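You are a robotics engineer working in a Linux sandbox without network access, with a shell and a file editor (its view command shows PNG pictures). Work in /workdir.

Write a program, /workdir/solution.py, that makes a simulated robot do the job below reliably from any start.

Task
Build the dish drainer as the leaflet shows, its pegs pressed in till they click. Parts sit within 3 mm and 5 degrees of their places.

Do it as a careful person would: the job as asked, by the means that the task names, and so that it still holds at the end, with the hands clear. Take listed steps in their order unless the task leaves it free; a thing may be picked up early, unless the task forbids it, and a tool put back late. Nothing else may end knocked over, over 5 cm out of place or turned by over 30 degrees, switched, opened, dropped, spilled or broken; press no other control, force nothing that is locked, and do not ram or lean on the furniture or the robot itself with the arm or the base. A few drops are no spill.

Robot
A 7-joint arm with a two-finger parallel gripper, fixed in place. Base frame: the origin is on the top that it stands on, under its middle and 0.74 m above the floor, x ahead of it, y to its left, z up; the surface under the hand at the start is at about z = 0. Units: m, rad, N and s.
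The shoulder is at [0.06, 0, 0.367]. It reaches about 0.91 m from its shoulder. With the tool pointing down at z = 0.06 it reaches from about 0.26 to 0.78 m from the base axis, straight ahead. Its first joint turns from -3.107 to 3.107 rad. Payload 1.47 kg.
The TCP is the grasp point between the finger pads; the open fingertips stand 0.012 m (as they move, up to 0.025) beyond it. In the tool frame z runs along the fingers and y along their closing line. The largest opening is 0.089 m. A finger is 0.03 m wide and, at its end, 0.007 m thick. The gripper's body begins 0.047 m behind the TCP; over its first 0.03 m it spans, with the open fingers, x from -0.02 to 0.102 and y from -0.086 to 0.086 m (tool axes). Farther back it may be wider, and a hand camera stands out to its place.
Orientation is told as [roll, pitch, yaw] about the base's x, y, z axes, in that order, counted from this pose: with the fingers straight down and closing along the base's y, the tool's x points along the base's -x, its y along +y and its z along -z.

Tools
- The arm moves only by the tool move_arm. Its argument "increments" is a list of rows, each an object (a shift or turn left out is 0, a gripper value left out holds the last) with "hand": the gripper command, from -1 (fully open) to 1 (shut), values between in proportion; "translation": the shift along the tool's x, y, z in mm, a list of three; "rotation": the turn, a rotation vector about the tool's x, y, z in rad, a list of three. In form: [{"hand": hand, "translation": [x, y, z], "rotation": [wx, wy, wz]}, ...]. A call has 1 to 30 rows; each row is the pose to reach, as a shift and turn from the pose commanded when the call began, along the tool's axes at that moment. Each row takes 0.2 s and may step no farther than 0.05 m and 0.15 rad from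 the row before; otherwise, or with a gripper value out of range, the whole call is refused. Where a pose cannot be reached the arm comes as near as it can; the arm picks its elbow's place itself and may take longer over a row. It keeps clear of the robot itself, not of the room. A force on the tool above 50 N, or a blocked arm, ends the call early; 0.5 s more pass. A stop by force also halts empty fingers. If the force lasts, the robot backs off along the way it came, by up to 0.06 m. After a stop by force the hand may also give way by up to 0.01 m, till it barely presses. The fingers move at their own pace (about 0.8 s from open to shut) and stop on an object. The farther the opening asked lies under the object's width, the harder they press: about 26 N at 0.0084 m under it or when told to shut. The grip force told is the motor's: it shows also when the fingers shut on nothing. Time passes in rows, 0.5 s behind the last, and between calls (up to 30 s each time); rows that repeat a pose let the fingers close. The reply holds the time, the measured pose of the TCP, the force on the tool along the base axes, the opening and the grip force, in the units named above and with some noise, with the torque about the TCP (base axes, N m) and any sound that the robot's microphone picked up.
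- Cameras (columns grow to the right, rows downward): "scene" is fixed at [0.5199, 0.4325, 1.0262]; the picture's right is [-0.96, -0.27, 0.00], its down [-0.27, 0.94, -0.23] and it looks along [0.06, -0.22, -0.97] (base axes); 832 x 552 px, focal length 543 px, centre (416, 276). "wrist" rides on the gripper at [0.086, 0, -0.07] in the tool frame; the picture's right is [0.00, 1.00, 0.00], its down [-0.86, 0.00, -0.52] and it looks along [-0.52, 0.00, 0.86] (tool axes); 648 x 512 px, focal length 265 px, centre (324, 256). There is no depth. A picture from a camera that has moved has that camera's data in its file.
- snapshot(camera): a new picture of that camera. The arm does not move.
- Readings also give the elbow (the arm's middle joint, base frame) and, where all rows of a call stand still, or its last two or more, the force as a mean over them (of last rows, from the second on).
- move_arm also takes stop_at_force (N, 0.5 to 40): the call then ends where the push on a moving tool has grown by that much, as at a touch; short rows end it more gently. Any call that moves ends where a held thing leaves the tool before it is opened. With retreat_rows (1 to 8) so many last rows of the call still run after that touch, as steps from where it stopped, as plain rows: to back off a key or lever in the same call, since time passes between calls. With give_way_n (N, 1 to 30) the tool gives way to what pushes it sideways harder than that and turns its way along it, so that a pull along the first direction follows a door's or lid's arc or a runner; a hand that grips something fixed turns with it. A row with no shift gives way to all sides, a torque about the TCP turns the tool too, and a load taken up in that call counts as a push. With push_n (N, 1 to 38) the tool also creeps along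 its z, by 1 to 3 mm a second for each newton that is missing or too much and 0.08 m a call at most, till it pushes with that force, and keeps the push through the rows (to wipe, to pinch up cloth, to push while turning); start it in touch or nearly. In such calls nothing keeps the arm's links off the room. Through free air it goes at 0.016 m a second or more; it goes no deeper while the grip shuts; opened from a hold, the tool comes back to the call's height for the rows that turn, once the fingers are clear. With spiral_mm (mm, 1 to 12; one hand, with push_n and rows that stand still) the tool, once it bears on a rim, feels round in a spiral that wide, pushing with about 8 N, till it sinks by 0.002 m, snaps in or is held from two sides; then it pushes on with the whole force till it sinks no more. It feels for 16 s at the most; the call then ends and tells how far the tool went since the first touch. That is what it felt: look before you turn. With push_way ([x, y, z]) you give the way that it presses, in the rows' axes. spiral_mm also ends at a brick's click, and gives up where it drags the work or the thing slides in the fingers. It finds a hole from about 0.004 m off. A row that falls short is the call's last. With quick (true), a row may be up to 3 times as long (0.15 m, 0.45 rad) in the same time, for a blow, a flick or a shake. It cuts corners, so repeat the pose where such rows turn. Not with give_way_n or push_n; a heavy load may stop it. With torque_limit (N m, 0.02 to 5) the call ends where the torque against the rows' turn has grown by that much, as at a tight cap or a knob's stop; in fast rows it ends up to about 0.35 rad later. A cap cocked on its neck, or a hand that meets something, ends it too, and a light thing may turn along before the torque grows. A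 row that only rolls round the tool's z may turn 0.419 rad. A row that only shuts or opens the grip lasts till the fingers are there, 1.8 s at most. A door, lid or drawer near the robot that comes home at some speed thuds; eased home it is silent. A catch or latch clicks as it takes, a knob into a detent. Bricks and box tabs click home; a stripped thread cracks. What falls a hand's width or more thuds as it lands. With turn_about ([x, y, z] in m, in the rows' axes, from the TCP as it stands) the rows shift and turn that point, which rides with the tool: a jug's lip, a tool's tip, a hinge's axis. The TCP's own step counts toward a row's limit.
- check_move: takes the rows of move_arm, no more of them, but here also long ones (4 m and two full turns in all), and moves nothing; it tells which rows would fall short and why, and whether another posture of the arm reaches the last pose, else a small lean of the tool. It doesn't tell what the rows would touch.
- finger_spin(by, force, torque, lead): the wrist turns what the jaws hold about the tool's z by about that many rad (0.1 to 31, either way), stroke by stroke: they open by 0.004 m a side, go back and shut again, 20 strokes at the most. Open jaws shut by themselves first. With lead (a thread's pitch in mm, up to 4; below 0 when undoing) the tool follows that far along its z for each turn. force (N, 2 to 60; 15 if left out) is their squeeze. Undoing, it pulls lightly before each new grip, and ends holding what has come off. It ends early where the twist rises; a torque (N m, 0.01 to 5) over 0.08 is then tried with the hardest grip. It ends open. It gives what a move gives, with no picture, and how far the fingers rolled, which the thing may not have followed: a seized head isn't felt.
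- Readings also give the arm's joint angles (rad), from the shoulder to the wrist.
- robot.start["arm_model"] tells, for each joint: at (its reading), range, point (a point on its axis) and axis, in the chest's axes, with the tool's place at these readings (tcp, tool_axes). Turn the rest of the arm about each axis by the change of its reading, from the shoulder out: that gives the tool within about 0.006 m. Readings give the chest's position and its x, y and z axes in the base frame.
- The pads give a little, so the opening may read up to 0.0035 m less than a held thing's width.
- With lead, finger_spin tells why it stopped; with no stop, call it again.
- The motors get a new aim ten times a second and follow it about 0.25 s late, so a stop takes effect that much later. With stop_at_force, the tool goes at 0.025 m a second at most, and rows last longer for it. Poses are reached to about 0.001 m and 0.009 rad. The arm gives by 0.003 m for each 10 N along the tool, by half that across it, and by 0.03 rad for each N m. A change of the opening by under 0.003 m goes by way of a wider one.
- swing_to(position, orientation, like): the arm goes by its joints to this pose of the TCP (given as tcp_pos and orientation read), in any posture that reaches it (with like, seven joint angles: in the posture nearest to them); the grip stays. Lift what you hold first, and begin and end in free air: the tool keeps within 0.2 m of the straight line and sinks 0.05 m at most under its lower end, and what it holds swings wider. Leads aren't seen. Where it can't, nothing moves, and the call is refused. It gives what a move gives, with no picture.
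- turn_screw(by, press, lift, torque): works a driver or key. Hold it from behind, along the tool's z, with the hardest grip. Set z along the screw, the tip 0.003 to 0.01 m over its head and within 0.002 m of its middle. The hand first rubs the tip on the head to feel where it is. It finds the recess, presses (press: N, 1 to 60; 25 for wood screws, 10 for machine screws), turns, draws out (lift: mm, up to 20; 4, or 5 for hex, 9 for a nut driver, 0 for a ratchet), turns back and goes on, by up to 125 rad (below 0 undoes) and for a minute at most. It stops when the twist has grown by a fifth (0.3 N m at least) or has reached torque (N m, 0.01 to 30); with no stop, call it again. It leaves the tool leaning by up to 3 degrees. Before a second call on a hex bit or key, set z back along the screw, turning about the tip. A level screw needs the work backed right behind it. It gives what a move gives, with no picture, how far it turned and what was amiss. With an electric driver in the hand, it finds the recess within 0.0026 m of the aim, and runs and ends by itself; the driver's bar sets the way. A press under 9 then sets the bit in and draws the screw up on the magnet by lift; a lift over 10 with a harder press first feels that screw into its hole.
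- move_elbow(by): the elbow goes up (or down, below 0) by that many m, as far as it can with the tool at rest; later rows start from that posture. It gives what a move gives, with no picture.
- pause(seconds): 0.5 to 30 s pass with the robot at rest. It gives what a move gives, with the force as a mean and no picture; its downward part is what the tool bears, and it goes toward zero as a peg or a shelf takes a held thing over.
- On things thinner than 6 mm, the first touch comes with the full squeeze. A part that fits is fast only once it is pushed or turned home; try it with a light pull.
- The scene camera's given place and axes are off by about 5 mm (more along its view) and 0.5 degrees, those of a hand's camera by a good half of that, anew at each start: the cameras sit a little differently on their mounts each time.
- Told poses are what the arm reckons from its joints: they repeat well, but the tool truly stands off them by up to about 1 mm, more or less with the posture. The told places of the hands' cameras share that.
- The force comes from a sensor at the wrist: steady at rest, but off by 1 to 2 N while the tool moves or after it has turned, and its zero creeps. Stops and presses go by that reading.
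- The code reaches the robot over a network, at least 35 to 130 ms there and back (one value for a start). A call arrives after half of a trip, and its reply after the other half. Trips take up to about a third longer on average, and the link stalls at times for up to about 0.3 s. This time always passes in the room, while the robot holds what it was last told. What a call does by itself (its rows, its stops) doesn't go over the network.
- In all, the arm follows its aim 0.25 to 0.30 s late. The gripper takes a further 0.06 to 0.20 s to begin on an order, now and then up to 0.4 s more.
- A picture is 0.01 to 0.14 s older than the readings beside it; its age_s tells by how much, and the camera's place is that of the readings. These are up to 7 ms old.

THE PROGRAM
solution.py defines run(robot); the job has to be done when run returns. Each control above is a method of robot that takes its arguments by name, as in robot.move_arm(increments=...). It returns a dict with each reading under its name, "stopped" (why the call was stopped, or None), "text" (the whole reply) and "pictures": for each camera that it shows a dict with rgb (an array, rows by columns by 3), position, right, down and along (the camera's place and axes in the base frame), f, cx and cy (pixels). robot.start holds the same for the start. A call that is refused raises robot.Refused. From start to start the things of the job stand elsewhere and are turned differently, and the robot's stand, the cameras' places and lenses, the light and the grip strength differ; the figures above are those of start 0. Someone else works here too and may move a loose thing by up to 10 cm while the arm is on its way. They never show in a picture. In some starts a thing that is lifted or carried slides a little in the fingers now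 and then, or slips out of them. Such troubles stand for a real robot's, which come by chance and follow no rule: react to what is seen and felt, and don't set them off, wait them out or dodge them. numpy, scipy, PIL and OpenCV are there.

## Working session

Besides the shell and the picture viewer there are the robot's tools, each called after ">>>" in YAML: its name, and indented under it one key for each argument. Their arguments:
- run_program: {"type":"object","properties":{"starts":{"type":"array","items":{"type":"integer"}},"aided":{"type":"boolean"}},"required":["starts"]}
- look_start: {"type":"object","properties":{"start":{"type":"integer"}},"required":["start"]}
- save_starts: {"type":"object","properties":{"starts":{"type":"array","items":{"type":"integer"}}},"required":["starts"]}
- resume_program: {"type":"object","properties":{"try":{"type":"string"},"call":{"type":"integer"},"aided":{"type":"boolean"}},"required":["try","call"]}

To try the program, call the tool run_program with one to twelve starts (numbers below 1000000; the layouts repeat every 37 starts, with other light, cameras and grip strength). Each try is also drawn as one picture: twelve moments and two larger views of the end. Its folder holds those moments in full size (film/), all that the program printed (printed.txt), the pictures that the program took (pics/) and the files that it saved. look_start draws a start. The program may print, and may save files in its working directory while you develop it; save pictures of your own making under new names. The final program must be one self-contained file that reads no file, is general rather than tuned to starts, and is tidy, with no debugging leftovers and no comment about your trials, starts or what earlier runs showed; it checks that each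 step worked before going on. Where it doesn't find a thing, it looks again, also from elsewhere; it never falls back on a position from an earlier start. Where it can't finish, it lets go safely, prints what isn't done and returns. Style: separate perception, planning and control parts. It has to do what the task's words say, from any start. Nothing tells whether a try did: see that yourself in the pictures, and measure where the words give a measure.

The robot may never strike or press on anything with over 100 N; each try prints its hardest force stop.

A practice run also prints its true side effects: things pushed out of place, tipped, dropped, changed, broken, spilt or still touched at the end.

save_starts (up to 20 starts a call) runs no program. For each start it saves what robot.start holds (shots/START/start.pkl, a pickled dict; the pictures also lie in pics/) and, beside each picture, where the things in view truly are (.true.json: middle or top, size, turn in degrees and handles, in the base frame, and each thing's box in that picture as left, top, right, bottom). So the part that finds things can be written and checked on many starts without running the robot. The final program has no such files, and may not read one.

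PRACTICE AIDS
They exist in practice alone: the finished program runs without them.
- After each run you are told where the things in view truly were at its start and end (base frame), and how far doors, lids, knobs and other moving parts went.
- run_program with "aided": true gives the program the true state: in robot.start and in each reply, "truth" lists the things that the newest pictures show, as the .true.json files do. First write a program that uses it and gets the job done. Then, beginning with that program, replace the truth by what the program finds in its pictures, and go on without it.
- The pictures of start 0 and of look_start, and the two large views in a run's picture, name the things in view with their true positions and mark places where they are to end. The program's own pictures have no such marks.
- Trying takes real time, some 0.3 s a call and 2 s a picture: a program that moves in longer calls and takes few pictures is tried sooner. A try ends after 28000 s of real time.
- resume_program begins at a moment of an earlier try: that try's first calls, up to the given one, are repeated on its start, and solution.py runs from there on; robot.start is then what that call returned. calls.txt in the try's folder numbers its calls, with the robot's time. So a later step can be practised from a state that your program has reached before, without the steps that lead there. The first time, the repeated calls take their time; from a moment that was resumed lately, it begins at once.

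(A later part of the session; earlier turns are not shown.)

```bash
cd /workdir; cat src/00_head* src/10_kit* src/15_hand*
```

```text
"""Builds the dish drainer: rails on their studs, fins in the slots, pot in its ring, pegs clicked home.

The file has five parts: geometry, the kit (shapes and seats of the parts), perception (fits
those shapes to pictures of the wrist camera), planning (grasps and paths) and control.
"""
import contextlib
import functools
import heapq
import itertools
import math

import cv2
import numpy as np
from scipy.spatial.transform import Rotation

# ======================================================================================
# Geometry: poses are 4 x 4 matrices, lengths are in m
# ======================================================================================

MM = 0.001
DEG = math.pi / 180
X, Y, Z = np.eye(3)
FINGERS_DOWN = np.diag([-1.0, 1.0, -1.0])


def unit(v):
    return v / np.maximum(np.linalg.norm(v, axis=-1, keepdims=True), 1e-12)


def turn(rotvec):
    return Rotation.from_rotvec(rotvec).as_matrix()


def rotvec_of(rotation):
    return Rotation.from_matrix(rotation).as_rotvec()


def turn_between(a, b):
    """The smallest rotation that takes direction a to direction b."""
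    axis = np.cross(a, b)
    return turn(unit(axis) * math.atan2(np.linalg.norm(axis), np.dot(a, b)))


def angle_between(a, b):
    return math.atan2(np.linalg.norm(np.cross(a, b)), np.dot(a, b))


def frame(position=(0, 0, 0), rotation=np.eye(3)):
    pose = np.eye(4)
    pose[:3, :3], pose[:3, 3] = rotation, position
    return pose


def squared_up(pose):
    """The pose with the rounding errors taken out of its rotation."""
    return frame(pose[:3, 3], Rotation.from_matrix(pose[:3, :3]).as_matrix())


def inverse(pose):
    return frame(-pose[:3, :3].T @ pose[:3, 3], pose[:3, :3].T)


def apply(pose, points):
    return np.asarray(points) @ pose[:3, :3].T + pose[:3, 3]


def shifted(pose, offset):
    return frame(pose[:3, 3] + offset, pose[:3, :3])


def turned(pose, rotation, pivot):
    return frame(pivot + rotation @ (pose[:3, 3] - pivot), rotation @ pose[:3, :3])


def box(x, y, z):
    """A box as its lower and upper corner, from three ranges in mm."""
    return np.sort(np.array([x, y, z], float), axis=1).T * MM


def box_distance(boxes, points):
    """Signed distance of each point from the nearest box."""
    out = np.maximum(boxes[:, None, 0] - points, points - boxes[:, None, 1])
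    return (np.linalg.norm(np.maximum(out, 0), axis=2) + np.minimum(out.max(axis=2), 0)).min(axis=0)


def box_corners(boxes):
    return np.array([corner for low, high in boxes for corner in itertools.product(*zip(low, high))])


def box_skin(boxes, spacing):
    """Points on the surfaces of boxes."""
    skins = []
    for low, high in boxes:
        counts = np.ceil((high - low) / spacing).astype(int)
        index = np.indices(counts + 1).reshape(3, -1).T
        index = index[((index == 0) | (index == counts)).any(axis=1)]
        skins.append(low + index / counts * (high - low))
    return np.concatenate(skins)


def boxes_block(boxes, eye, points, shrink):
    """Tells for each point whether a box, made smaller by shrink, stands between it and the eye."""
    span = points - eye
    span = np.where(np.abs(span) < 1e-9, 1e-9, span)
    low = (boxes[:, None, 0] + shrink - eye) / span
    high = (boxes[:, None, 1] - shrink - eye) / span
    enter, leave = np.minimum(low, high).max(axis=2), np.maximum(low, high).min(axis=2)
    return ((enter < leave) & (enter < 1) & (leave > 0)).any(axis=0)


# ======================================================================================
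# The kit: shapes (given in mm, z up as assembled) and where each part belongs on the base
# ======================================================================================

EDGE_SPACING = 4.0


def edge_rows(points, along, face_a, face_b, radius=0.0):
    """Edge samples: place, direction, the normals of the two faces, radius of a round side."""
    columns = [np.broadcast_to(c, points.shape) for c in (points * MM, along, face_a, face_b)]
    return np.column_stack(columns + [np.full(len(points), radius * MM)])


def line_edge(start, end, face_a, face_b, radius=0.0):
    start, end = np.array(start, float), np.array(end, float)
    count = round(np.linalg.norm(end - start) / EDGE_SPACING)
    share = (np.arange(count)[:, None] + 0.5) / max(count, 1)
    return edge_rows(start + share * (end - start), unit(end - start), face_a, face_b, radius)


def circle_edge(x, y, z, radius, face=Z, wall=False):
    """A circle on a face; with wall it also shows from the side, as the rim of a cylinder."""
    count = max(12, round(2 * math.pi * radius / EDGE_SPACING))
    angles = np.arange(count) * 2 * math.pi / count
    out = np.column_stack([np.cos(angles), np.sin(angles), np.zeros(count)])
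    return edge_rows(np.array([x, y, z]) + radius * out, np.cross(Z, out), face, out if wall else face)


def round_sides(x, y, low, high, radius):
    """The two outlines of an upright cylinder, which move round it with the eye."""
    return np.vstack([line_edge((x, y, low), (x, y, high), 0 * Z, 0 * Z, r) for r in (radius, -radius)])


def prism_edges(outline, u, v, low, high):
    """Edges of an anticlockwise outline in the plane (u, v), drawn out along u x v."""
    w = np.cross(u, v)
    corners = np.array(outline, float) @ np.array([u, v])
    ahead = np.roll(corners, -1, axis=0)
    walls = np.cross(unit(ahead - corners), w)
    rows = []
    for i, (start, end) in enumerate(zip(corners, ahead)):
        rows += [line_edge(start + h * w, end + h * w, side * w, walls[i]) for h, side in ((low, -1), (high, 1))]
        if np.cross(walls[i - 1], walls[i]) @ w > 0.5:
            rows.append(line_edge(start + low * w, start + high * w, walls[i - 1], walls[i]))
    return np.vstack(rows)


def arc(x, y, radius, first, last):
    steps = max(2, round(radius * abs(last - first) * DEG / EDGE_SPACING))
    return [(x + radius * math.cos(a), y + radius * math.sin(a)) for a in np.linspace(first, last, steps + 1) * DEG]


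def round_boxes(x, y, low, high, radius):
    """Three crossed boxes that fill a cylinder."""
    return [box((x - a * radius, x + a * radius), (y - b * radius, y + b * radius), (low, high))
            for a, b in ((0.96, 0.3), (0.71, 0.71), (0.3, 0.96))]


class Shape:
    """What a thing looks like (edges, coloured spots) and what room it takes (boxes).

    The first spot is the one that searches go by; rests are the ways in which it can lie;
    small boxes can be bumped into but hide nothing.
    """

    def __init__(self, name, boxes, edges=(), spots=(), symmetry=1, rests=(), small=()):
        self.name, self.symmetry = name, symmetry
        self.boxes = np.array(boxes)
        self.skin = box_skin([*boxes, *small], 5 * MM)
        self.bounds = np.array([[self.skin.min(axis=0), self.skin.max(axis=0)]])
        self.middle = self.bounds[0].mean(axis=0)
        self.edges = np.vstack(edges) if len(edges) else None
        self.spots = np.array([spot[1:] for spot in spots], float).reshape(-1, 3) * MM
        self.colours = np.array([spot[0] for spot in spots], int)
        self.rests = [turn(rotvec) for rotvec in rests]


TEAL, WOOD, WHITE = range(3)
ROUND = 0
UPRIGHT = 0 * Z

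BOARD_THICKNESS = 8 * MM
BASE_THICKNESS = 15
SOCKETS = [(x, 74) for x in (116, 58, 0, -58, -116)]
SOCKET_HEIGHT = 16
RING = (-110, -40)
RING_HEIGHT = 10
RAIL_ROWS = (-71, 9)
RAIL_MIDDLE = 40
STUD_OFFSET = 92
STUD_HEIGHT = 12
SLOTS = (-68, -34, 0, 34, 68)
SLOT_FLOOR = 12


def base_shape():
    outline = [point for quarter, (x, y) in enumerate(((1, 1), (-1, 1), (-1, -1), (1, -1)))
               for point in arc(148.6 * x, 98.7 * y, 3, 90 * quarter, 90 * quarter + 90)]
    edges = [prism_edges(outline, X, Y, -BASE_THICKNESS, -1.2), circle_edge(*RING, RING_HEIGHT, 33.9),
             circle_edge(*RING, RING_HEIGHT - 2, 29.6)]
    boxes = [box((-152, 152), (-102, 102), (-BASE_THICKNESS, -0.6))]
    for x, y in SOCKETS:
        edges += [circle_edge(x, y, SOCKET_HEIGHT, 11.9), circle_edge(x, y, SOCKET_HEIGHT - 1.3, 7.3)]
        boxes += round_boxes(x, y, -2, SOCKET_HEIGHT - 1.3, 12)
    small = [box((x - 3, x + 3), (y - 3, y + 3), (0, RING_HEIGHT)) for x, y in arc(*RING, 32, 0, 360)[::2]]
    small += [box((x - 4, x + 4), (y - 4, y + 4), (0, STUD_HEIGHT)) for y in RAIL_ROWS
              for x in (RAIL_MIDDLE - STUD_OFFSET, RAIL_MIDDLE + STUD_OFFSET)]
    spots = [(WHITE, x, y, 0) for x in (0, -70, 70, -140, 140) for y in (0, -45, 45, -93, 95)]
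    return Shape("base", boxes, edges, spots, rests=[UPRIGHT], small=small)


def rail_shape():
    outline = [(-104, 0), (104, 0), (104, 12), (82.8, 12), (82.8, 28)]
    for x in SLOTS[::-1]:
        outline += [(x + 5, 28), (x + 3.2, 26.2), (x + 3.2, 12), (x - 3.2, 12), (x - 3.2, 26.2), (x - 5, 28)]
    outline += [(-82.8, 28), (-82.8, 12), (-104, 12)]
    edges = [prism_edges(outline, X, Z, -11, 11)]
    edges += [circle_edge(x, 0, z, 4.4, face) for x in (-STUD_OFFSET, STUD_OFFSET) for z, face in ((12, Z), (0, -Z))]
    walls = [-82.8] + [x + side for x in SLOTS for side in (-3.4, 3.4)] + [82.8]
    boxes = [box((-104, 104), (-11, 11), (0, 12))] + [box(walls[i:i + 2], (-11, 11), (10, 28)) for i in range(0, 12, 2)]
    spots = [(WOOD, x, 0, 7) for x in (0, -51, 51, -100, 100)] + [(WOOD, x, 0, 21) for x in (-77, -51, -17, 17, 51, 77)]
    return Shape("rail", boxes, edges, spots, 2, [UPRIGHT, X * 90 * DEG, X * 180 * DEG])


def fin_shape():
    outline = [(-62, 0), (-28.3, 0), (-28.3, -5), (-25.3, -8), (25.3, -8), (28.3, -5), (28.3, 0), (62, 0)]
    outline += arc(46, 53.5, 16, 0, 90) + arc(-32, 39.5, 30, 90, 180)
    boxes = [box((-3, 3), span, heights) for span, heights in
             (((-62, 62), (0, 44)), ((-54, 60), (0, 60)), ((-37, 49), (0, 69.5)), ((-28, 28), (-8, 2)))]
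    spots = [(TEAL, 0, y, z) for y in (0, -23, 25, -46, 51) for z in (42, 22, 60)]
    return Shape("fin", boxes, [prism_edges(outline, Y, Z, -2.9, 2.9)], spots, 1, [UPRIGHT, Y * 90 * DEG, -Y * 90 * DEG])


def pot_shape():
    edges = [circle_edge(0, 0, 95, 29, wall=True), circle_edge(0, 0, 95, 26), circle_edge(0, 0, 0, 29, -Z, wall=True),
             round_sides(0, 0, 0, 95, 29.1)]
    spots = [(TEAL, x, y, z) for x, y in ((0, 0), (22, 0), (0, 22), (-22, 0), (0, -22)) for z in (48, 15, 82)]
    return Shape("pot", round_boxes(0, 0, 0, 95, 29), edges, spots, ROUND, [UPRIGHT, X * 90 * DEG])


def peg_shape():
    edges = [round_sides(0, 0, 2, 75, 6.9), round_sides(0, 0, 75, 88, 7.8), circle_edge(0, 0, 92, 3.9, wall=True),
             circle_edge(0, 0, 88, 7.8, wall=True), circle_edge(0, 0, 75, 7.8, -Z, wall=True), circle_edge(0, 0, 1, 6.5, -Z, wall=True)]
    spots = [(TEAL, 0, 0, z) for z in (84, 81, 87)] + [(WOOD, 0, 0, z) for z in (25, 40, 55)]
    boxes = round_boxes(0, 0, 0, 75, 7) + round_boxes(0, 0, 75, 90, 7.8)
    return Shape("peg", boxes, edges, spots, ROUND, [UPRIGHT, X * 90 * DEG])


BASE, RAIL, FIN, POT, PEG = base_shape(), rail_shape(), fin_shape(), pot_shape(), peg_shape()


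COMB_HEIGHT = 15
COMB = Shape("comb", [box((-13, 13), (side * 33, side * 51), (-9, COMB_HEIGHT)) for side in (-1, 1)])
PEG_HOLDER = Shape("peg holder", round_boxes(0, 0, 0, 14, 12))
HOLDERS = {FIN: COMB, PEG: PEG_HOLDER}
STEPS = {RAIL: 2, FIN: 5, POT: 1, PEG: 5}


class Seat:
    """A part's place in the base's frame; entry is how far above it the part first meets its guide."""

    def __init__(self, shape, place, entry, rotation=np.eye(3)):
        self.shape, self.pose, self.entry = shape, frame(np.array(place) * MM, rotation), entry * MM


SEATS = ([Seat(RAIL, (RAIL_MIDDLE, y, 0), STUD_HEIGHT) for y in RAIL_ROWS]
         + [Seat(FIN, (RAIL_MIDDLE + x, sum(RAIL_ROWS) / 2, SLOT_FLOOR), 16) for x in SLOTS]
         + [Seat(POT, (*RING, 0), RING_HEIGHT)]
         + [Seat(PEG, (x, y, 0.5), SOCKET_HEIGHT) for x, y in SOCKETS])


def on_board(shape, x, y, rotation):
    """A place on the bare board beside the base, for a part that is turned in a given way."""
    middle, lowest = rotation @ shape.middle / MM, (shape.skin @ rotation[2]).min() / MM
    return Seat(shape, (x - middle[0], y - middle[1], -BASE_THICKNESS - lowest), 0, rotation)


def on_comb(slot, tilt, face):
    """A fin lying across a slot of the comb with its top edge towards the base, the other edge raised by tilt."""
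    inward = slot[:3, 0] * -np.sign(slot[:3, 0] @ slot[:3, 3])
    top = inward * math.cos(tilt) - Z * math.sin(tilt)
    normal = face * (Z * math.cos(tilt) + inward * math.sin(tilt))
    rotation = np.column_stack([normal, np.cross(top, normal), top])
    place = slot[:3, 3] - rotation @ FIN.middle * [1, 1, 0] + Z * (COMB_HEIGHT * MM - (FIN.skin @ rotation[2]).min())
    return Seat(FIN, place / MM, 0, rotation)


# Places on the board for a part that no single grip takes to its seat, best first.
# A rail is left leaning past its balance, so that it settles on the next of its sides.
STOPOVERS = {
    RAIL: [on_board(RAIL, x, 135, turn(X * tilt * DEG)) for tilt in (35, 130, 90) for x in (60, 140)],
    FIN: [on_board(FIN, x, 145, turn(Z * spin * DEG) @ turn(Y * roll * DEG))
          for x in (200, 140) for spin in (90, -90) for roll in (90, -90)],
    POT: [on_board(POT, 190, 138, rotation) for rotation in (np.eye(3), turn(-Y * 90 * DEG))],
    PEG: [on_board(PEG, 190, 138, turn(-Y * 90 * DEG))]}


class Body:
    """A shape at a pose in the robot's base frame."""

    def __init__(self, shape, pose):
        self.shape, self.pose = shape, pose

    @property
    def middle(self):
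        return apply(self.pose, self.shape.middle)

    def skin(self):
        return apply(self.pose, self.shape.skin)

    def distance(self, points):
        return box_distance(self.shape.boxes, apply(inverse(self.pose), points))

    def hides(self, eye, points, shrink):
        back = inverse(self.pose)
        eye, points = apply(back, eye), apply(back, points)
        hidden = boxes_block(self.shape.bounds, eye, points, min(shrink, 0))
        if hidden.any():
            hidden[hidden] = boxes_block(self.shape.boxes, eye, points[hidden], shrink)
        return hidden

    def overlaps(self, other):
        return (other.distance(self.skin()) < 0.5 * MM).mean() > 0.25


def nearest_twin(shape, pose, like):
    """Of the poses in which a shape looks just as in this one, the one turned most like another."""
    own = pose[:3, :3].T @ like[:3, :3]
    spin = math.atan2(own[1, 0] - own[0, 1], own[0, 0] + own[1, 1])
    if shape.symmetry != ROUND:
        sector = 2 * math.pi / shape.symmetry
        spin = round(spin / sector) * sector
    return pose @ frame(rotation=turn(Z * spin))


def misfit(body, pose):
    """How far a body is off a pose: the shift of its middle in that pose's axes, and the angle."""
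    off = inverse(nearest_twin(body.shape, pose, body.pose)) @ body.pose
    shift = pose[:3, :3].T @ (body.middle - apply(pose, body.shape.middle))
    return shift, np.linalg.norm(rotvec_of(off[:3, :3]))


FULL_OPENING = 0.0888


def fingertip_reach(opening):
    """How far the fingertips stand beyond the TCP; they swing forward as they close."""
    return math.sqrt(0.055 ** 2 - (opening / 2 - 0.009) ** 2) - 0.030


def finger_boxes(opening):
    """Pads, fingers and links in the tool frame."""
    half, tip = opening / 2 / MM, fingertip_reach(opening) / MM
    boxes = []
    for side in (-1, 1):
        boxes += [box((-16, 16), (side * half, side * (half + 7.5)), (tip - 11, tip)),
                  box((-16, 16), (side * half, side * (half + 12.5)), (tip - 45, tip - 10)),
                  box((-14, 14), (side * (half + 2), side * (half + 22)), (tip - 58, tip - 40)),
                  box((-9, 9), (side * (half + 2), side * (half + 36)), (-47, tip - 54)),
                  box((-9, 9), (side * half, side * (54 + 0.72 * half)), (-60, -37))]
    return boxes


HOUSING = [box((-23, 23), (-55, 55), (-65, -47)), box((-38, 38), (-55, 55), (-160, -62)),
           box((-56, -30), (-19, 19), (-126, -87)), box((76, 112), (-16, 16), (-104, -64)),
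           box((30, 105), (-14, 14), (-150, -90))]
WRIST = [box((-48, 48), (-48, 48), (-300, -160))]
```

```bash
cd /workdir; cat src/20_vision* src/25_search*
```

```text
# ======================================================================================
# Perception
# ======================================================================================

DIRECTIONS = 8


class View:
    """One picture of the wrist camera, with the maps that the searches and fits read."""

    def __init__(self, picture, tool, opening, mount):
        axes = np.column_stack([picture[key] for key in ("right", "down", "along")])
        self.told = frame(picture["position"], Rotation.from_matrix(axes).as_matrix())
        self.tool, self.mount = tool, mount
        self.f = float(picture["f"])
        self.centre = np.array([picture["cx"], picture["cy"]], float) - 0.5
        rgb = cv2.GaussianBlur(np.asarray(picture["rgb"], np.float32), (0, 0), 0.7)
        self.size = np.array(rgb.shape[1::-1])
        self.tensor = self._edge_tensor(rgb)
        self.free = self._beside_hand(opening)
        self._colours = self._colour_maps(rgb.reshape(-1, 3))

    @property
    def pose(self):
        return self.told @ self.mount.error

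    def project(self, points):
        """Pixels of points in the base frame, and the same points in the camera's frame."""
        local = apply(inverse(self.pose), points)
        return self.pixels(local), local

    def pixels(self, local):
        return local[..., :2] * (self.f / np.maximum(local[..., 2:], 0.005)) + self.centre

    def cells(self, pixels):
        """Flat indices of pixels into the maps; those outside land on the border, which isn't free."""
        u = np.clip(pixels[..., 0] + 0.5, 0, self.size[0] - 1).astype(np.int32)
        v = np.clip(pixels[..., 1] + 0.5, 0, self.size[1] - 1).astype(np.int32)
        return v * self.size[0] + u

    def colour(self, which, cells):
        """How much the cells look teal, wooden or white, from 0 to 1."""
        return self._colours[which, cells] / np.float32(255)

    def nearness(self, direction, cells):
        """How near the cells are to an edge that runs in one of several directions, from 0 to 1."""
        return self._nearness[direction, cells] / np.float32(255)

    @staticmethod
    def _edge_tensor(rgb):
        dx = cv2.Scharr(rgb, cv2.CV_32F, 1, 0) / 32
        dy = cv2.Scharr(rgb, cv2.CV_32F, 0, 1) / 32
        level = cv2.GaussianBlur(rgb.mean(axis=2), (0, 0), 4) + 25
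        return np.dstack([(dx * dx - dy * dy).mean(axis=2), 2 * (dx * dy).mean(axis=2), level])

    def _colour_maps(self, rgb):
        """The colours are judged with the camera's cast taken out."""
        some = rgb[self.free][::7]
        top = some.max(axis=1)
        greys = np.vstack([some[(np.ptp(some, axis=1) < 0.2 * top) & (top > 50) & (top < 245)], np.ones((50, 3))])
        red, green, blue = (rgb / np.median(greys / greys[:, 1:2], axis=0).astype(np.float32)).T
        teal = ramp((green - red) / (green + red + 20), 0.045, 0.13)
        wood = ramp((red - blue) / (red + blue + 20), 0.10, 0.19) * ramp(red - green, 0, 5)
        white = ramp(green / np.percentile(green, 97), 0.55, 0.75) * (1 - np.maximum(teal, wood))
        return (np.array([teal, wood, white]) * 255).astype(np.uint8)

    def _nearness(self):
        maps = []
        for angle in np.arange(DIRECTIONS) * 2 * math.pi / DIRECTIONS:
            across = -self.tensor[..., 0] * math.cos(angle) - self.tensor[..., 1] * math.sin(angle)
            aligned = ramp(across / (np.hypot(self.tensor[..., 0], self.tensor[..., 1]) + 1e-6), 0.6, 0.9)
            strength = edge_weight(np.sqrt(np.maximum(across, 0)) / self.tensor[..., 2]) * aligned
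            spread = cv2.GaussianBlur(cv2.dilate(strength, np.ones((3, 3), np.uint8)), (0, 0), 1.5)
            maps.append((spread.ravel() * 255).astype(np.uint8))
        return np.array(maps)

    def _beside_hand(self, opening):
        free = np.zeros(self.size[::-1], np.uint8)
        free[3:-3, 3:-3] = 1
        for part in finger_boxes(opening) + [box((-25, 25), (-57, 57), (-65, -44.5))]:
            pixels, _ = self.project(apply(self.tool, box_corners([part])))
            cv2.fillConvexPoly(free, cv2.convexHull(np.clip(pixels, -4000, 4000).astype(np.int32)), 0)
        return cv2.erode(free, np.ones((5, 5), np.uint8)).ravel().astype(bool)

    def edges_across(self, pixels, normals, reach, keep=3):
        """The strongest edges within reach along each normal: offsets in pixels, and weights."""
        steps = np.arange(-reach - 1, reach + 1.1, 0.5)
        where = (pixels[:, None] + steps[:, None] * normals[:, None]).astype(np.float32)
        tensor = cv2.remap(self.tensor, where[..., 0], where[..., 1], cv2.INTER_CUBIC, borderMode=cv2.BORDER_REPLICATE)
        nx, ny = normals[:, :1], normals[:, 1:]
        slope = np.sqrt(np.maximum(tensor[..., 0] * (nx * nx - ny * ny) + tensor[..., 1] * 2 * nx * ny, 0))
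        before, here, after = slope[:, :-2], slope[:, 1:-1], slope[:, 2:]
        peak = (here > before) & (here >= after) & self.free[self.cells(where[:, 1:-1])]
        weight = np.where(peak, edge_weight(here / tensor[:, 1:-1, 2]), 0)
        offset = steps[1:-1] + 0.25 * (after - before) / np.maximum(2 * here - before - after, 1e-6)
        best = np.argsort(-weight, axis=1)[:, :keep]
        weight = np.take_along_axis(weight, best, 1)
        return np.where(weight > 0, np.take_along_axis(offset, best, 1), 0), weight


def ramp(values, low, high):
    return np.clip((values - low) / (high - low), 0, 1)


def edge_weight(contrast):
    """From 0 for grain and texture to 1 for a clear edge."""
    return contrast ** 3 / (contrast ** 3 + 0.03 ** 3)


class Mount:
    """How the wrist camera truly sits, relative to its told place."""

    def __init__(self):
        self.error = np.eye(4)


def outline_samples(shape, eyes, rows=slice(None)):
    """Edge points of a shape as seen from eyes (in its own frame), and whether they face them."""
    edges = shape.edges[rows]
    points, along, face_a, face_b, radius = edges[:, 0:3], edges[:, 3:6], edges[:, 6:9], edges[:, 9:12], edges[:, 12:]
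    sight = eyes[..., None, :] - points
    facing = ((sight * face_a).sum(axis=-1) >= 0) | ((sight * face_b).sum(axis=-1) >= 0)
    if radius.any():
        points = points + radius * unit(np.cross(along, sight))
    return np.broadcast_to(points, sight.shape), along, facing


class Trace:
    """The edges of a body that show in a view, paired with the picture's edges near them."""

    def __init__(self, body, view, others, reach):
        self.body, self.view = body, view
        eye = view.pose[:3, 3]
        points, along, facing = outline_samples(body.shape, apply(inverse(body.pose), eye))
        world = apply(body.pose, points)
        pixels, local = view.project(world)
        step = view.project(apply(body.pose, points + along * MM))[0] - pixels
        length = np.linalg.norm(step, axis=1)
        shows = facing & view.free[view.cells(pixels)] & (local[:, 2] > 0.02) & (length * local[:, 2] > 0.15 * MM * view.f)
        index = np.flatnonzero(shows)
        for blocker, shrink in [(body, 0.8 * MM)] + [(other, -0.5 * MM) for other in others]:
            index = index[~blocker.hides(eye, world[index], shrink)]
        self.index, self.points, self.pixels = index, points[index], pixels[index]
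        self.normals = unit(step[index]) @ np.array([[0.0, 1.0], [-1.0, 0.0]])
        self.share = np.minimum(length[index] * EDGE_SPACING / 5, 1)
        self.offsets, self.weights = np.zeros((2, 0, 1))
        if len(index):
            self.offsets, self.weights = view.edges_across(self.pixels, self.normals, reach)

    def support(self, blur=0.9):
        """How much of the outline lies on edges of the picture, and how much of it shows."""
        on_edge = (self.weights * np.exp(-0.5 * (self.offsets / blur) ** 2)).max(axis=1)
        return on_edge @ self.share, self.share.sum()

    def equations(self, blur):
        """Misses in pixels, their weights and their slopes by a shift and turn of body and camera."""
        view, camera = self.view, self.view.pose
        world = apply(self.body.pose, self.points)
        pixels, local = view.project(world)
        misses = ((pixels - self.pixels) * self.normals).sum(axis=1)[:, None] - self.offsets
        belief = self.weights * np.exp(-0.5 * (misses / blur) ** 2)
        belief /= belief.sum(axis=1, keepdims=True) + 0.25
        weight = belief.sum(axis=1)
        miss = (belief * misses).sum(axis=1) / np.maximum(weight, 1e-12)
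        depth = local[:, 2:]
        slope = np.hstack([self.normals, -(self.normals * local[:, :2] / depth).sum(axis=1, keepdims=True)]) * view.f / depth
        push = slope @ camera[:3, :3].T
        by_body = np.hstack([push, np.cross(world - self.body.middle, push)])
        return miss, weight * self.share, by_body, -np.hstack([slope, np.cross(local, slope)])


def freedom(shift, swing, axes=np.eye(3)):
    """How far a body may be from its guess: spreads in mm along and in degrees about the axes."""
    basis = np.zeros((6, 6))
    basis[:3, :3] = axes * np.multiply(shift, MM)
    basis[3:, 3:] = axes * np.multiply(swing, DEG)
    return basis


def fit(body, views, others, leeway, reach=6, mount=None):
    """Moves the body (and the camera's mount, if given) till its edges lie on those of the views."""
    basis = np.zeros((12, 12))
    basis[:6, :6] = leeway
    if mount:
        basis[6:, 6:] = freedom(3, 0.35)
    guess, pivot, state = body.pose, body.middle, np.zeros(12)
    seat = mount.error if mount else None
    blurs = [0.8, 0.8]
    while blurs[0] < reach / 2.5:
        blurs.insert(0, blurs[0] * 1.7)
    for blur in blurs:
        traces = [Trace(body, view, others, math.ceil(2.5 * blur)) for view in views]
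        for _ in range(4):
            normal, right = np.eye(12), -state
            for trace in traces:
                miss, weight, by_body, by_camera = trace.equations(blur)
                slopes = np.hstack([by_body, by_camera]) @ basis
                weighted = slopes.T * (weight / (1 + blur ** 2))
                normal, right = normal + weighted @ slopes, right - weighted @ miss
            state = state + np.linalg.solve(normal, right)
            change = basis @ state
            body.pose = shifted(turned(guess, turn(change[3:6]), pivot), change[:3])
            if mount:
                mount.error = seat @ frame(change[6:9], turn(change[9:]))


def edge_support(body, views, others):
    """The share of the body's visible outline that lies on edges of the pictures."""
    found, shown = np.sum([Trace(body, view, others, 3).support() for view in views], axis=0)
    return found / (shown + 5)


def colour_support(body, views, others):
    """The share of the body's visible spots that have the colour they should."""
    spots, found, shown = apply(body.pose, body.shape.spots), 0, 0
    for view in views:
        cells = view.cells(view.project(spots)[0])
        shows = view.free[cells]
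        for other in others:
            shows = shows & ~other.hides(view.pose[:3, 3], spots, 0)
        found, shown = found + view.colour(body.shape.colours, cells) @ shows, shown + shows.sum()
    return (found + 0.7) / (shown + 1)


def likeness(body, views, others):
    return edge_support(body, views, others) * colour_support(body, views, others)


class Guesses:
    """Many poses of one shape, scored together against pictures."""

    def __init__(self, shape, places, rotations):
        self.shape, self.places, self.rotations = shape, places, rotations

    def take(self, index):
        return Guesses(self.shape, self.places[index], self.rotations[index])

    def best(self, scores, count):
        return self.take(np.argsort(-scores)[:count])

    def body(self, i):
        return Body(self.shape, frame(self.places[i] - self.rotations[i] @ self.shape.spots[0], self.rotations[i]))

    def _seen_from(self, view, points):
        """Batches of the guesses that lie in a view: indices, rotations and origins in its frame."""
        pixels, places = view.project(self.places)
        inside = (np.abs(pixels - view.centre) < view.size * 0.56).all(axis=1) & (places[:, 2] < 0.55)
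        batch = 40000 // points
        inside = np.flatnonzero(inside)
        for index in (inside[i:i + batch] for i in range(0, len(inside), batch)):
            rotations = view.pose[:3, :3].T @ self.rotations[index]
            yield index, rotations.transpose(0, 2, 1), places[index] - rotations @ self.shape.spots[0]

    def colour_scores(self, views):
        found, shown = np.zeros((2, len(self.places)))
        for view in views:
            for index, back, origins in self._seen_from(view, len(self.shape.spots)):
                cells = view.cells(view.pixels(self.shape.spots @ back + origins[:, None]))
                found[index] += (view.colour(self.shape.colours, cells) * view.free[cells]).sum(axis=1)
                shown[index] += view.free[cells].sum(axis=1)
        return found / (shown + 0.1 * len(self.shape.spots))

    def edge_scores(self, views, samples):
        rows = np.linspace(0, len(self.shape.edges) - 1, min(samples, len(self.shape.edges))).astype(int)
        found, shown = np.zeros((2, len(self.places)))
        for view in views:
            for index, back, origins in self._seen_from(view, len(rows)):
                points, along, facing = outline_samples(self.shape, -(back @ origins[..., None])[..., 0], rows)
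                local, along = points @ back + origins[:, None], along @ back
                run = along[..., :2] * local[..., 2:] - local[..., :2] * along[..., 2:]
                way = np.rint(np.arctan2(run[..., 1], run[..., 0]) * DIRECTIONS / math.pi).astype(int) % DIRECTIONS
                cells = view.cells(view.pixels(local))
                shows = facing & view.free[cells]
                found[index] += (view.nearness(way, cells) * shows).sum(axis=1)
                shown[index] += shows.sum(axis=1)
        return found / (shown + 0.25 * len(rows))

    def scores(self, views, samples):
        return self.colour_scores(views) * self.edge_scores(views, samples)

    def leaders(self, scores, count, spacing=12 * MM):
        """The best guesses that differ clearly from each other."""
        chosen, left = [], np.argsort(-scores)
        spots = self.places[:, None] + (self.shape.spots - self.shape.spots[0]) @ self.rotations.transpose(0, 2, 1)
        while len(left) and len(chosen) < count:
            chosen.append(left[0])
            apart = np.linalg.norm(spots[left, :, None] - spots[left[0]], axis=3).min(axis=2).max(axis=1)
            left = left[apart > spacing]
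        return self.take(np.array(chosen, int))

    def varied(self, tries, scale, random):
        """Each guess, followed by small random changes of it."""
        many = self.take(np.repeat(np.arange(len(self.places)), tries))
        changes = random.normal(size=(len(many.places), 6)) * scale
        changes[::tries] = 0
        return Guesses(self.shape, many.places + changes[:, :3] * 2.5 * MM, turn(changes[:, 3:] * 4 * DEG) @ many.rotations)

    def polished(self, views, random, rounds=(1.0, 0.7, 0.4), tries=60):
        """Each guess moved to the best of many small random changes, several times over."""
        now = self
        for scale in rounds if len(self.places) else ():
            many = now.varied(tries, scale, random)
            now = many.take(many.scores(views, 60).reshape(-1, tries).argmax(axis=1) + np.arange(len(now.places)) * tries)
        return now


def coloured_places(points, colour, views, known):
    """The points that have a colour in the pictures and that no known body accounts for."""
    for body in known:
        near = np.flatnonzero(np.linalg.norm(points - body.middle, axis=1) < 0.2)
        points = np.delete(points, near[body.distance(points[near]) < 1.5 * MM], axis=0)
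    right, wrong = np.zeros((2, len(points)))
    for view in views:
        cells = view.cells(view.project(points)[0])
        right += view.colour(colour, cells) * view.free[cells]
        wrong += (1 - view.colour(colour, cells)) * view.free[cells]
    keep = np.flatnonzero((right > 0.7) & (right > 0.4 * wrong))
    points, right, wrong = points[keep], *np.zeros((2, len(keep)))
    for view in views:
        cells = view.cells(view.project(points)[0])
        shows = view.free[cells]
        for body in known:
            index = np.flatnonzero(shows)
            shows[index] = ~body.hides(view.pose[:3, 3], points[index], 0)
        right += view.colour(colour, cells) * shows
        wrong += (1 - view.colour(colour, cells)) * shows
    return points[(right > 0.7) & (right > 2.5 * wrong)]


def near_edges(points, views):
    """The points that show near clear edges, as those inside a thing do and those of a bare top don't."""
    near, shown = np.zeros((2, len(points)))
    for view in views:
        contrast = np.sqrt(np.hypot(view.tensor[..., 0], view.tensor[..., 1])) / view.tensor[..., 2]
        busy = cv2.dilate(ramp(contrast, 0.05, 0.09), np.ones((17, 17), np.uint8)).ravel()
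        cells = view.cells(view.project(points)[0])
        near, shown = near + busy[cells] * view.free[cells], shown + view.free[cells]
    return points[near > 0.75 * shown]


def work_area(spacing):
    """A level grid over all that lies within the arm's reach."""
    grid = np.mgrid[0.1:0.97:spacing, -0.6:0.6:spacing, 0:1].reshape(3, -1).T
    return grid[np.linalg.norm(grid, axis=1) < 0.97]


def resting_guesses(shape, rest, level, views, known):
    """Poses of a shape that lies on a level in one of its steady ways."""
    height = level - ((shape.skin - shape.spots[0]) @ rest[2]).min()
    places = work_area(10 * MM if shape is BASE else 4 * MM) + height * Z
    places = coloured_places(places, shape.colours[0], views, known)
    if shape.colours[0] == WOOD:
        places = near_edges(places, views)
    span = 360 if shape.symmetry == 1 or rest[2, 2] ** 2 < 0.5 else 180 if shape.symmetry == 2 else 1
    rotations = turn(np.outer(np.arange(0, span, 5) * DEG, Z)) @ rest
    return Guesses(shape, np.repeat(places, len(rotations), axis=0), np.tile(rotations, (len(places), 1, 1)))


def strewn_guesses(shape, level, views, known, random):
    """Poses of a shape that may lean on anything: random ones, bred over several rounds."""
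    places = np.concatenate([coloured_places(work_area(6 * MM) + (level + height) * Z, shape.colours[0], views, known)
                             for height in np.arange(3, 125, 7) * MM])
    if shape.colours[0] == WOOD:
        places = near_edges(places, views)
    count = min(120000, 1000 * len(places))
    if not count:
        return Guesses(shape, places, np.zeros((0, 3, 3)))
    rests = np.array(shape.rests)[random.integers(len(shape.rests), size=count)]
    tilts = random.normal(size=(count, 3)) * random.choice([10, 25, 70], size=(count, 1)) * DEG
    rotations = turn(np.outer(random.uniform(0, 2 * math.pi, count), Z)) @ turn(tilts) @ rests
    guesses = Guesses(shape, places[random.integers(len(places), size=count)], rotations)
    guesses = guesses.best(guesses.colour_scores(views), 12000)
    for scale, keep in ((2.5, 1500), (1.8, 600), (1.2, 200)):
        guesses = guesses.best(guesses.scores(views, 40), keep).varied(12000 // keep, scale, random)
    return guesses


def shortlist(guesses, views, count):
    """Narrows many guesses down to a few, with ever more thorough scores."""
    colour = guesses.colour_scores(views)
    guesses = guesses.best(colour, min(40000, (colour > 0.55).sum()))
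    guesses = guesses.best(guesses.scores(views, 24), 5000)
    scores = guesses.scores(views, 100)
    return guesses.leaders(scores, count)
```

```bash
cd /workdir; cat src/28_scene* src/60_control*
```

```text
def refit(body, views, others, leeway, random):
    """Fits a body that may be some way off its guess, and tells how well it then matches."""
    changes = random.normal(size=(600, 6)) @ leeway.T * 1.5
    rotations = turn(changes[:, 3:]) @ body.pose[:3, :3]
    places = body.middle + changes[:, :3] + rotations @ (body.shape.spots[0] - body.shape.middle)
    guesses = Guesses(body.shape, places, rotations)
    guesses = guesses.leaders(guesses.scores(views, 120), 3, 4 * MM)
    trials = [Body(body.shape, body.pose)] + [guesses.body(i) for i in range(len(guesses.places))]
    scores = []
    for trial in trials:
        fit(trial, views, others, leeway, 5)
        scores.append(likeness(trial, views, others))
    best = int(np.argmax(scores + np.eye(len(trials))[0] * 0.05))
    body.pose = trials[best].pose
    return scores[best]


def refit_held(part, view, others, random):
    """Fits a part in the hand. It may have slid down between the pads, and turned about their line."""
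    axes = view.tool[:3, :3]
    downward = unit(axes[:, 1] * axes[2, 1] - Z)
    if part.shape is FIN and abs(part.pose[:3, 0] @ axes[:, 1]) > 0.9:
        part.pose = shifted(part.pose, slide_seen_edge_on(part, view, downward) * downward)
        return fit(part, [view], others, freedom((0.7, 0.6, 0.5), (1.5, 0.5, 0.5), axes))
    for widening in (1, 2.5):
        trials = [Body(part.shape, shifted(part.pose, slide * MM * downward)) for slide in (0, 6, 12, 18)]
        scores = [refit(trial, [view], others, freedom((2, 0.6, 3), (0.8, 4, 0.8), axes) * widening, random) for trial in trials]
        if max(scores) > Scene.LIKELY:
            best = np.argmax(scores - np.array([np.linalg.norm(trial.middle - part.middle) for trial in trials]) / 0.4)
            part.pose = nearest_twin(part.shape, trials[best].pose, part.pose)
            break


def slide_seen_edge_on(fin, view, downward):
    """How far a fin has slid: its rim shows between the fingers, out to where the teal ends or an edge cuts it."""
    slides = np.arange(22, -6, -0.5) * MM
    rim = apply(fin.pose, FIN.edges[:, :3] * [0, 1, 1])
    pixels = view.project(rim + slides[:, None, None] * downward)[0]
    ends = pixels[np.arange(len(slides)), pixels[..., 1].argmax(axis=1)]
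    cells = view.cells(ends[:, None] + np.array([[-1, 0], [0, 0], [1, 0]]))
    teal, tensor = view.colour(TEAL, cells).mean(axis=1), view.tensor.reshape(-1, 3)[cells].mean(axis=1)
    on_rim = np.convolve(teal, np.ones(7) / 7)[:len(teal)] > 0.6
    over = np.flatnonzero(on_rim & (teal < 0.4) | (-tensor[:, 0] > (0.1 * tensor[:, 2]) ** 2))
    return slides[over[0]] - 1 * MM if len(over) else 0.0


def flipped(body, axis):
    """The body turned half round one of its own axes."""
    return Body(body.shape, body.pose @ turned(np.eye(4), turn(axis * math.pi), body.shape.middle))


def lookalikes(body):
    """Poses that share most of their edges with this one."""
    def moved(original, *shifts):
        return [Body(body.shape, original.pose @ frame(shift * MM)) for shift in shifts]

    if body.shape is FIN:
        return (moved(body, -20 * Y, -9 * Y, 9 * Y, 20 * Y, -5 * X, 5 * X) + [flipped(body, X), flipped(body, Y)]
                + moved(flipped(body, Z), -20 * Y, -9 * Y, 0 * Y, 9 * Y, 20 * Y))
    return moved(body, -34 * X, 34 * X) if body.shape is RAIL else [flipped(body, X)] if body.shape is POT else []


def reversals(body):
    """A fin the wrong way round differs only in its top corners."""
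    return [flipped(body, Z)] if body.shape is FIN else []


class Scene:
    """All that the robot knows of the work place."""

    CLEAR, SURE, LIKELY = 0.58, 0.5, 0.36
    LOOSE = freedom(3, 4)

    def __init__(self):
        self.mount = Mount()
        self.random = np.random.default_rng(0)
        self.base = None
        self.parts, self.holders = [], []

    @property
    def level(self):
        """The height of the board under the base."""
        return self.base.pose[2, 3] - BASE_THICKNESS * MM

    @property
    def table(self):
        return self.level - BOARD_THICKNESS

    def others(self, body=None):
        return [other for other in [self.base, *self.parts, *self.holders] if other is not body]

    def obstacles(self, body=None):
        return np.concatenate([other.skin() for other in self.others(body)])

    def seat_pose(self, seat):
        return self.base.pose @ seat.pose

    def sits_in(self, part, seat, shift=2.6 * MM, angle=4.2 * DEG):
        off, tilt = misfit(part, self.seat_pose(seat))
        return part.shape is seat.shape and np.linalg.norm(off) < shift and tilt < angle

    def open_seats(self, shape):
        return [seat for seat in SEATS if seat.shape is shape and not any(self.sits_in(p, seat) for p in self.parts)]

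    def loose_parts(self, shape):
        return [part for part in self.parts if part.shape is shape and not any(self.sits_in(part, s) for s in SEATS)]

    def missing(self, shape):
        return STEPS[shape] - sum(part.shape is shape for part in self.parts)

    def stopovers(self, shape):
        """Where a part can be left to be gripped anew, best first. On top of the comb, a finger gets under a fin."""
        slots = [inverse(self.base.pose) @ holder.pose for holder in self.holders if holder.shape is COMB and shape is FIN]
        slots.sort(key=lambda slot: np.linalg.norm(slot[:2, 3]))
        return [on_comb(slot, tilt * DEG, face) for slot in slots[1:3][::-1] for tilt in (0, 9, 16) for face in (-1, 1)] + STOPOVERS[shape]

    def search_base(self, views):
        """The base, wherever it stands in the views, or None."""
        guesses = shortlist(resting_guesses(BASE, np.eye(3), BOARD_THICKNESS, views, []), views, 6)
        bodies = [guesses.body(i) for i in range(len(guesses.places))]
        for body in bodies:
            fit(body, views, [], freedom((10, 10, 5), (0, 0, 5)), 12)
        bodies += [Body(BASE, body.pose @ frame(rotation=turn(Z * math.pi))) for body in bodies]
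        scores = [likeness(body, views, []) for body in bodies]
        return bodies[int(np.argmax(scores))] if scores and max(scores) > (self.LIKELY if self.parts else self.SURE) else None

    def calibrate(self, views):
        """Fits the base and the camera's mount together, to views from several sides."""
        for reach in (14, 3):
            fit(self.base, views, self.others(self.base), freedom((5, 5, 5), (0, 0, 2)), reach, self.mount)
        return likeness(self.base, views, self.others(self.base)) > self.SURE

    def follow_board(self, views, held=None):
        """Finds the base in fresh views. Its board is loose, and all that stands on it goes along.

        The base is judged by its edges alone, as the arm's shadow may lie on it.
        """
        def refitted(pose, leeway):
            base, change = Body(BASE, pose), pose @ inverse(self.base.pose)
            others = [body if body is held else Body(body.shape, change @ body.pose) for body in self.others(self.base)]
            refit(base, views, others, leeway, self.random)
            return edge_support(base, views, others), base.pose

        near, far = freedom((1.5, 1.5, 0.5), (0, 0, 0.25)), freedom((7, 7, 0.5), (0, 0, 1))
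        options = [refitted(self.base.pose, near)]
        if options[0][0] < self.SURE:
            starts = [shifted(self.base.pose, np.array([x, y, 0]) * MM) for x in (0, -22, 22, -44, 44) for y in (0, -22, 22)]
            starts += [base.pose for base in [self.search_base(views)] if base and np.linalg.norm(base.middle - self.base.middle) < 0.13]
            options += [refitted(refitted(pose, far)[1], near) for pose in starts]
        score, pose = max(options, key=lambda option: option[0] + 0.15 * (option is options[0]))
        if score < self.LIKELY:
            return False
        change = pose @ inverse(self.base.pose)
        for body in self.others(held):
            body.pose = squared_up(change @ body.pose)
        return True

    def recheck(self, views, least):
        """Refits the known parts to fresh views; takes out those that match less well than that, and returns them."""
        doubtful = []
        for part in list(self.parts):
            fit(part, views, self.others(part), self.LOOSE, 4)
            if self.settle(part, views, reversals) < least:
                self.parts.remove(part)
                doubtful.append(part)
        return doubtful

    def settle(self, part, views, rivals):
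        """Moves a part on to rival poses while they match better, favouring those that stand upright; tells its match."""
        known = self.others(part)
        for _ in range(4):
            trials = [part] + rivals(part)
            for trial in trials[1:]:
                fit(trial, views, known, self.LOOSE, 4)
            scores = [likeness(trial, views, known) for trial in trials]
            best = np.argmax([score + 0.06 * trial.pose[2, 2] + 0.02 * (trial is part) for score, trial in zip(scores, trials)])
            part.pose, score = trials[best].pose, scores[best]
            if best == 0:
                break
        if 1 * DEG < angle_between(part.pose[:3, 2], Z) < 25 * DEG:
            top = apply(part.pose, Z * part.shape.bounds[0, 1, 2])
            upright = Body(part.shape, turned(part.pose, turn_between(part.pose[:3, 2], Z), top))
            fit(upright, views, known, freedom(3, (0.2, 0.2, 2)), 4)
            if likeness(upright, views, known) > score - 0.04:
                part.pose = upright.pose
        return score

    def _adopt(self, bodies, views, least=SURE):
        """Takes the best matches among the bodies as parts, those in front before those they hide."""
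        found = []
        while bodies and self.missing(bodies[0].shape):
            known = self.others()
            for body in bodies:
                if not found or np.linalg.norm(body.middle - found[-1].middle) < 0.06:
                    fit(body, views, known, self.LOOSE, 5)
            bodies = [body for body in bodies if not any(body.overlaps(other) for other in self.parts)]
            scores = [likeness(body, views, known) for body in bodies]
            if not bodies or max(scores) < least:
                break
            found.append(bodies.pop(int(np.argmax(scores))))
            self.parts.append(found[-1])
        for part in found:
            self.settle(part, views, lookalikes)

    def _adopt_best(self, guesses, views):
        guesses = shortlist(guesses, views, self.missing(guesses.shape) * 2 + 4).polished(views, self.random)
        self._adopt([guesses.body(i) for i in range(len(guesses.places))], views)

    def find_parts(self, views, doubtful=()):
        """Searches for missing parts: in their seats and upright on the board first, then however they may lie,
        and last of all where they were."""
        shapes = (PEG, POT, FIN, RAIL)
        for shape in filter(self.missing, shapes):
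            self._adopt([Body(shape, self.seat_pose(seat)) for seat in self.open_seats(shape)], views)
        for shape in filter(self.missing, shapes):
            self._adopt_best(resting_guesses(shape, np.eye(3), self.level, views, self.others()), views)
        for shape in shapes:
            for level, rest in itertools.product((self.level, self.table, self.base.pose[2, 3]), shape.rests):
                if self.missing(shape):
                    self._adopt_best(resting_guesses(shape, rest, level, views, self.others()), views)
        for shape in filter(self.missing, shapes * 2):
            self._adopt_best(strewn_guesses(shape, self.table, views, self.others(), self.random), views)
        for part in doubtful:
            self._adopt([part], views, self.LIKELY)

    def note_holders(self):
        """Fins and pegs that stand upright on the board stand in holders, which stay when they go."""
        for part in self.parts:
            if part.shape in HOLDERS and part.pose[2, 2] > 0.98 and part.skin()[:, 2].min() < self.level + 5 * MM:
                if not any(np.linalg.norm(holder.pose[:3, 3] - part.pose[:3, 3]) < 12 * MM for holder in self.holders):
                    self.holders.append(Body(HOLDERS[part.shape], part.pose))


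# ======================================================================================
# Control
# ======================================================================================


class Trouble(Exception):
    """A step didn't go as planned; the robot has to look afresh before it goes on."""


class Arm:
    """Moves the tool through poses in the base frame, and watches for stops and lost parts.

    pose is where the tool is measured to be; aim is where it was last told to be.
    """

    def __init__(self, robot, kinematics):
        self.robot, self.kinematics = robot, kinematics
        self.reply = robot.start
        self.aim = self.pose
        self.command = self.sent = -1.0
        self.part = self.grasp = self.hold = None
        self.clicked = False

    @property
    def pose(self):
        return frame(self.reply["tcp_pos"], Rotation.from_euler("xyz", self.reply["orientation"]).as_matrix() @ FINGERS_DOWN)

    @property
    def lag(self):
        return np.linalg.norm(self.pose[:3, 3] - self.aim[:3, 3])

    @property
    def opening(self):
        return self.reply["width"]

    @property
    def widest(self):
        """The opening that the fingers have or are on their way to."""
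        return max(self.opening, (1 - self.command) / 2 * FULL_OPENING)

    @property
    def orders_pending(self):
        return self.command != self.sent

    def _call(self, tool, **arguments):
        try:
            self.reply = tool(**arguments)
        except self.robot.Refused as refusal:
            raise Trouble(f"a move was refused: {refusal}") from None
        self.clicked |= any(line.startswith("heard") and ("snap" in line or "click" in line)
                            for line in self.reply["text"].splitlines())

    def _rows(self, poses):
        back = inverse(self.aim)
        return [{"hand": self.command, "translation": ((back @ pose)[:3, 3] / MM).tolist(),
                 "rotation": rotvec_of((back @ pose)[:3, :3]).tolist()} for pose in poses]

    def _send(self, poses, **options):
        """Goes through these poses in one call; tells whether it got to their end.

        A call ends early when the held part shifts; if the pads still have it, the rest follows in another.
        """
        self._call(self.robot.move_arm, increments=self._rows(poses), **options)
        self.sent, text = self.command, self.reply["text"]
        done = not self.reply["stopped"] and "out of reach" not in text
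        shifted_in_hand = "left the tool" in text
        if shifted_in_hand:
            self._call(self.robot.move_arm, increments=self._rows([self.aim] * 2))
        if "on the row's line" in text:
            way = unit(poses[-1][:3, 3] - self.aim[:3, 3])
            self.aim = shifted(self.aim, way * (way @ (self.pose[:3, 3] - self.aim[:3, 3])))
            self.aim = self.aim if self.lag < 2.5 * MM else self.pose
        else:
            self.aim = poses[-1] if done and "push_n" not in options else self.pose
        if self.part:
            self.part.pose = self.pose @ inverse(self.hold)
            if self.opening < self.grasp.width - 3.5 * MM:
                name, self.part = self.part.shape.name, None
                raise Trouble(f"the {name} slipped out of the fingers")
            if shifted_in_hand:
                nearest = np.argmin([np.abs(pose - self.aim).max() for pose in poses])
                return self._send(poses[nearest:], **options)
        return done

    def note_grip(self):
        self.hold = inverse(self.part.pose) @ self.pose

    def set_opening(self, opening):
        self.command = float(np.clip(1 - 2 * opening / FULL_OPENING, -1, 1))

    def follow(self, poses):
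        """Goes through free air along poses that lie one row apart."""
        for first in range(0, len(poses), 30):
            batch = poses[first:first + 30]
            if self._send(batch) and self.lag > 1.2 * MM:
                self._send(batch[-1:])
            if self.reply["stopped"] or np.linalg.norm(self.pose[:3, 3] - batch[-1][:3, 3]) > 7 * MM:
                raise Trouble("the arm fell short of its aim")

    def line(self, start, end, step=0.04):
        return self.kinematics.between(start, end, step, 0.13)

    def move(self, pose, step=0.04):
        self.follow(self.line(self.aim, pose, step))

    def settle(self, pose):
        """Goes a short way, and takes out what the first move leaves over."""
        self.move(pose, step=0.01)
        miss = (pose[:3, 3] - self.pose[:3, 3]) * [1, 1, 0]
        if np.linalg.norm(miss) > 0.7 * MM:
            self.move(shifted(self.aim, miss))

    def feel_along(self, poses, force, slack=3 * MM):
        """Goes slowly, as far as the tool can without pushing harder; tells whether it went all the way."""
        done = all(self._send(poses[first:first + 30], stop_at_force=force) for first in range(0, len(poses), 30))
        return done and self.lag < slack

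    def feel(self, shift, force, slack=3 * MM):
        return self.feel_along(self.kinematics.between(self.aim, shifted(self.aim, shift), 0.005, 0.03), force, slack)

    def relax(self):
        """Stops pushing or pulling on whatever holds the tool back."""
        self._send([self.pose])

    def feel_round(self, force, radius):
        """Bears down and feels round in a spiral for the way in."""
        self._send([self.aim] * 8, push_n=force, push_way=(-self.aim[2, :3]).tolist(), spiral_mm=radius / MM)

    def draw_along(self, poses, force):
        """Goes through poses while bearing down."""
        self._send(poses[:1] * 2 + poses + poses[-1:] * 2, push_n=force, push_way=(-self.aim[2, :3]).tolist())

    def close(self, part, grasp, hold, opening=0.0):
        self.set_opening(opening)
        self._send([self.aim])
        if not grasp.width - 3 * MM < self.opening < max(grasp.width, grasp.first_touch) + 3.5 * MM:
            raise Trouble(f"the fingers didn't close on the {part.shape.name}")
        self.part, self.grasp, self.hold = part, grasp, hold

    def open(self, opening):
        self.part = None
        self.set_opening(opening)
        self._send([self.aim])

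    def swing(self, pose):
        """Goes to a pose in free air by the joints, which puts the elbow up."""
        joints = self.kinematics.solve([pose])[0][0]
        orientation = Rotation.from_matrix(pose[:3, :3] @ FINGERS_DOWN).as_euler("xyz")
        self._call(self.robot.swing_to, position=pose[:3, 3].tolist(), orientation=orientation.tolist(), like=joints.tolist())
        self.aim = pose
        if self.reply["stopped"] or np.linalg.norm(self.pose[:3, 3] - pose[:3, 3]) > 7 * MM:
            self.aim = self.pose
            raise Trouble("the arm was stopped on its way")

    def look(self, mount):
        """A picture of the wrist camera, taken once the tool is at rest."""
        if self.lag > 1.2 * MM:
            self._send([self.aim])
        picture = self.robot.snapshot(camera="wrist")["pictures"]["wrist"]
        return View(picture, self.pose, self.opening, mount)
```

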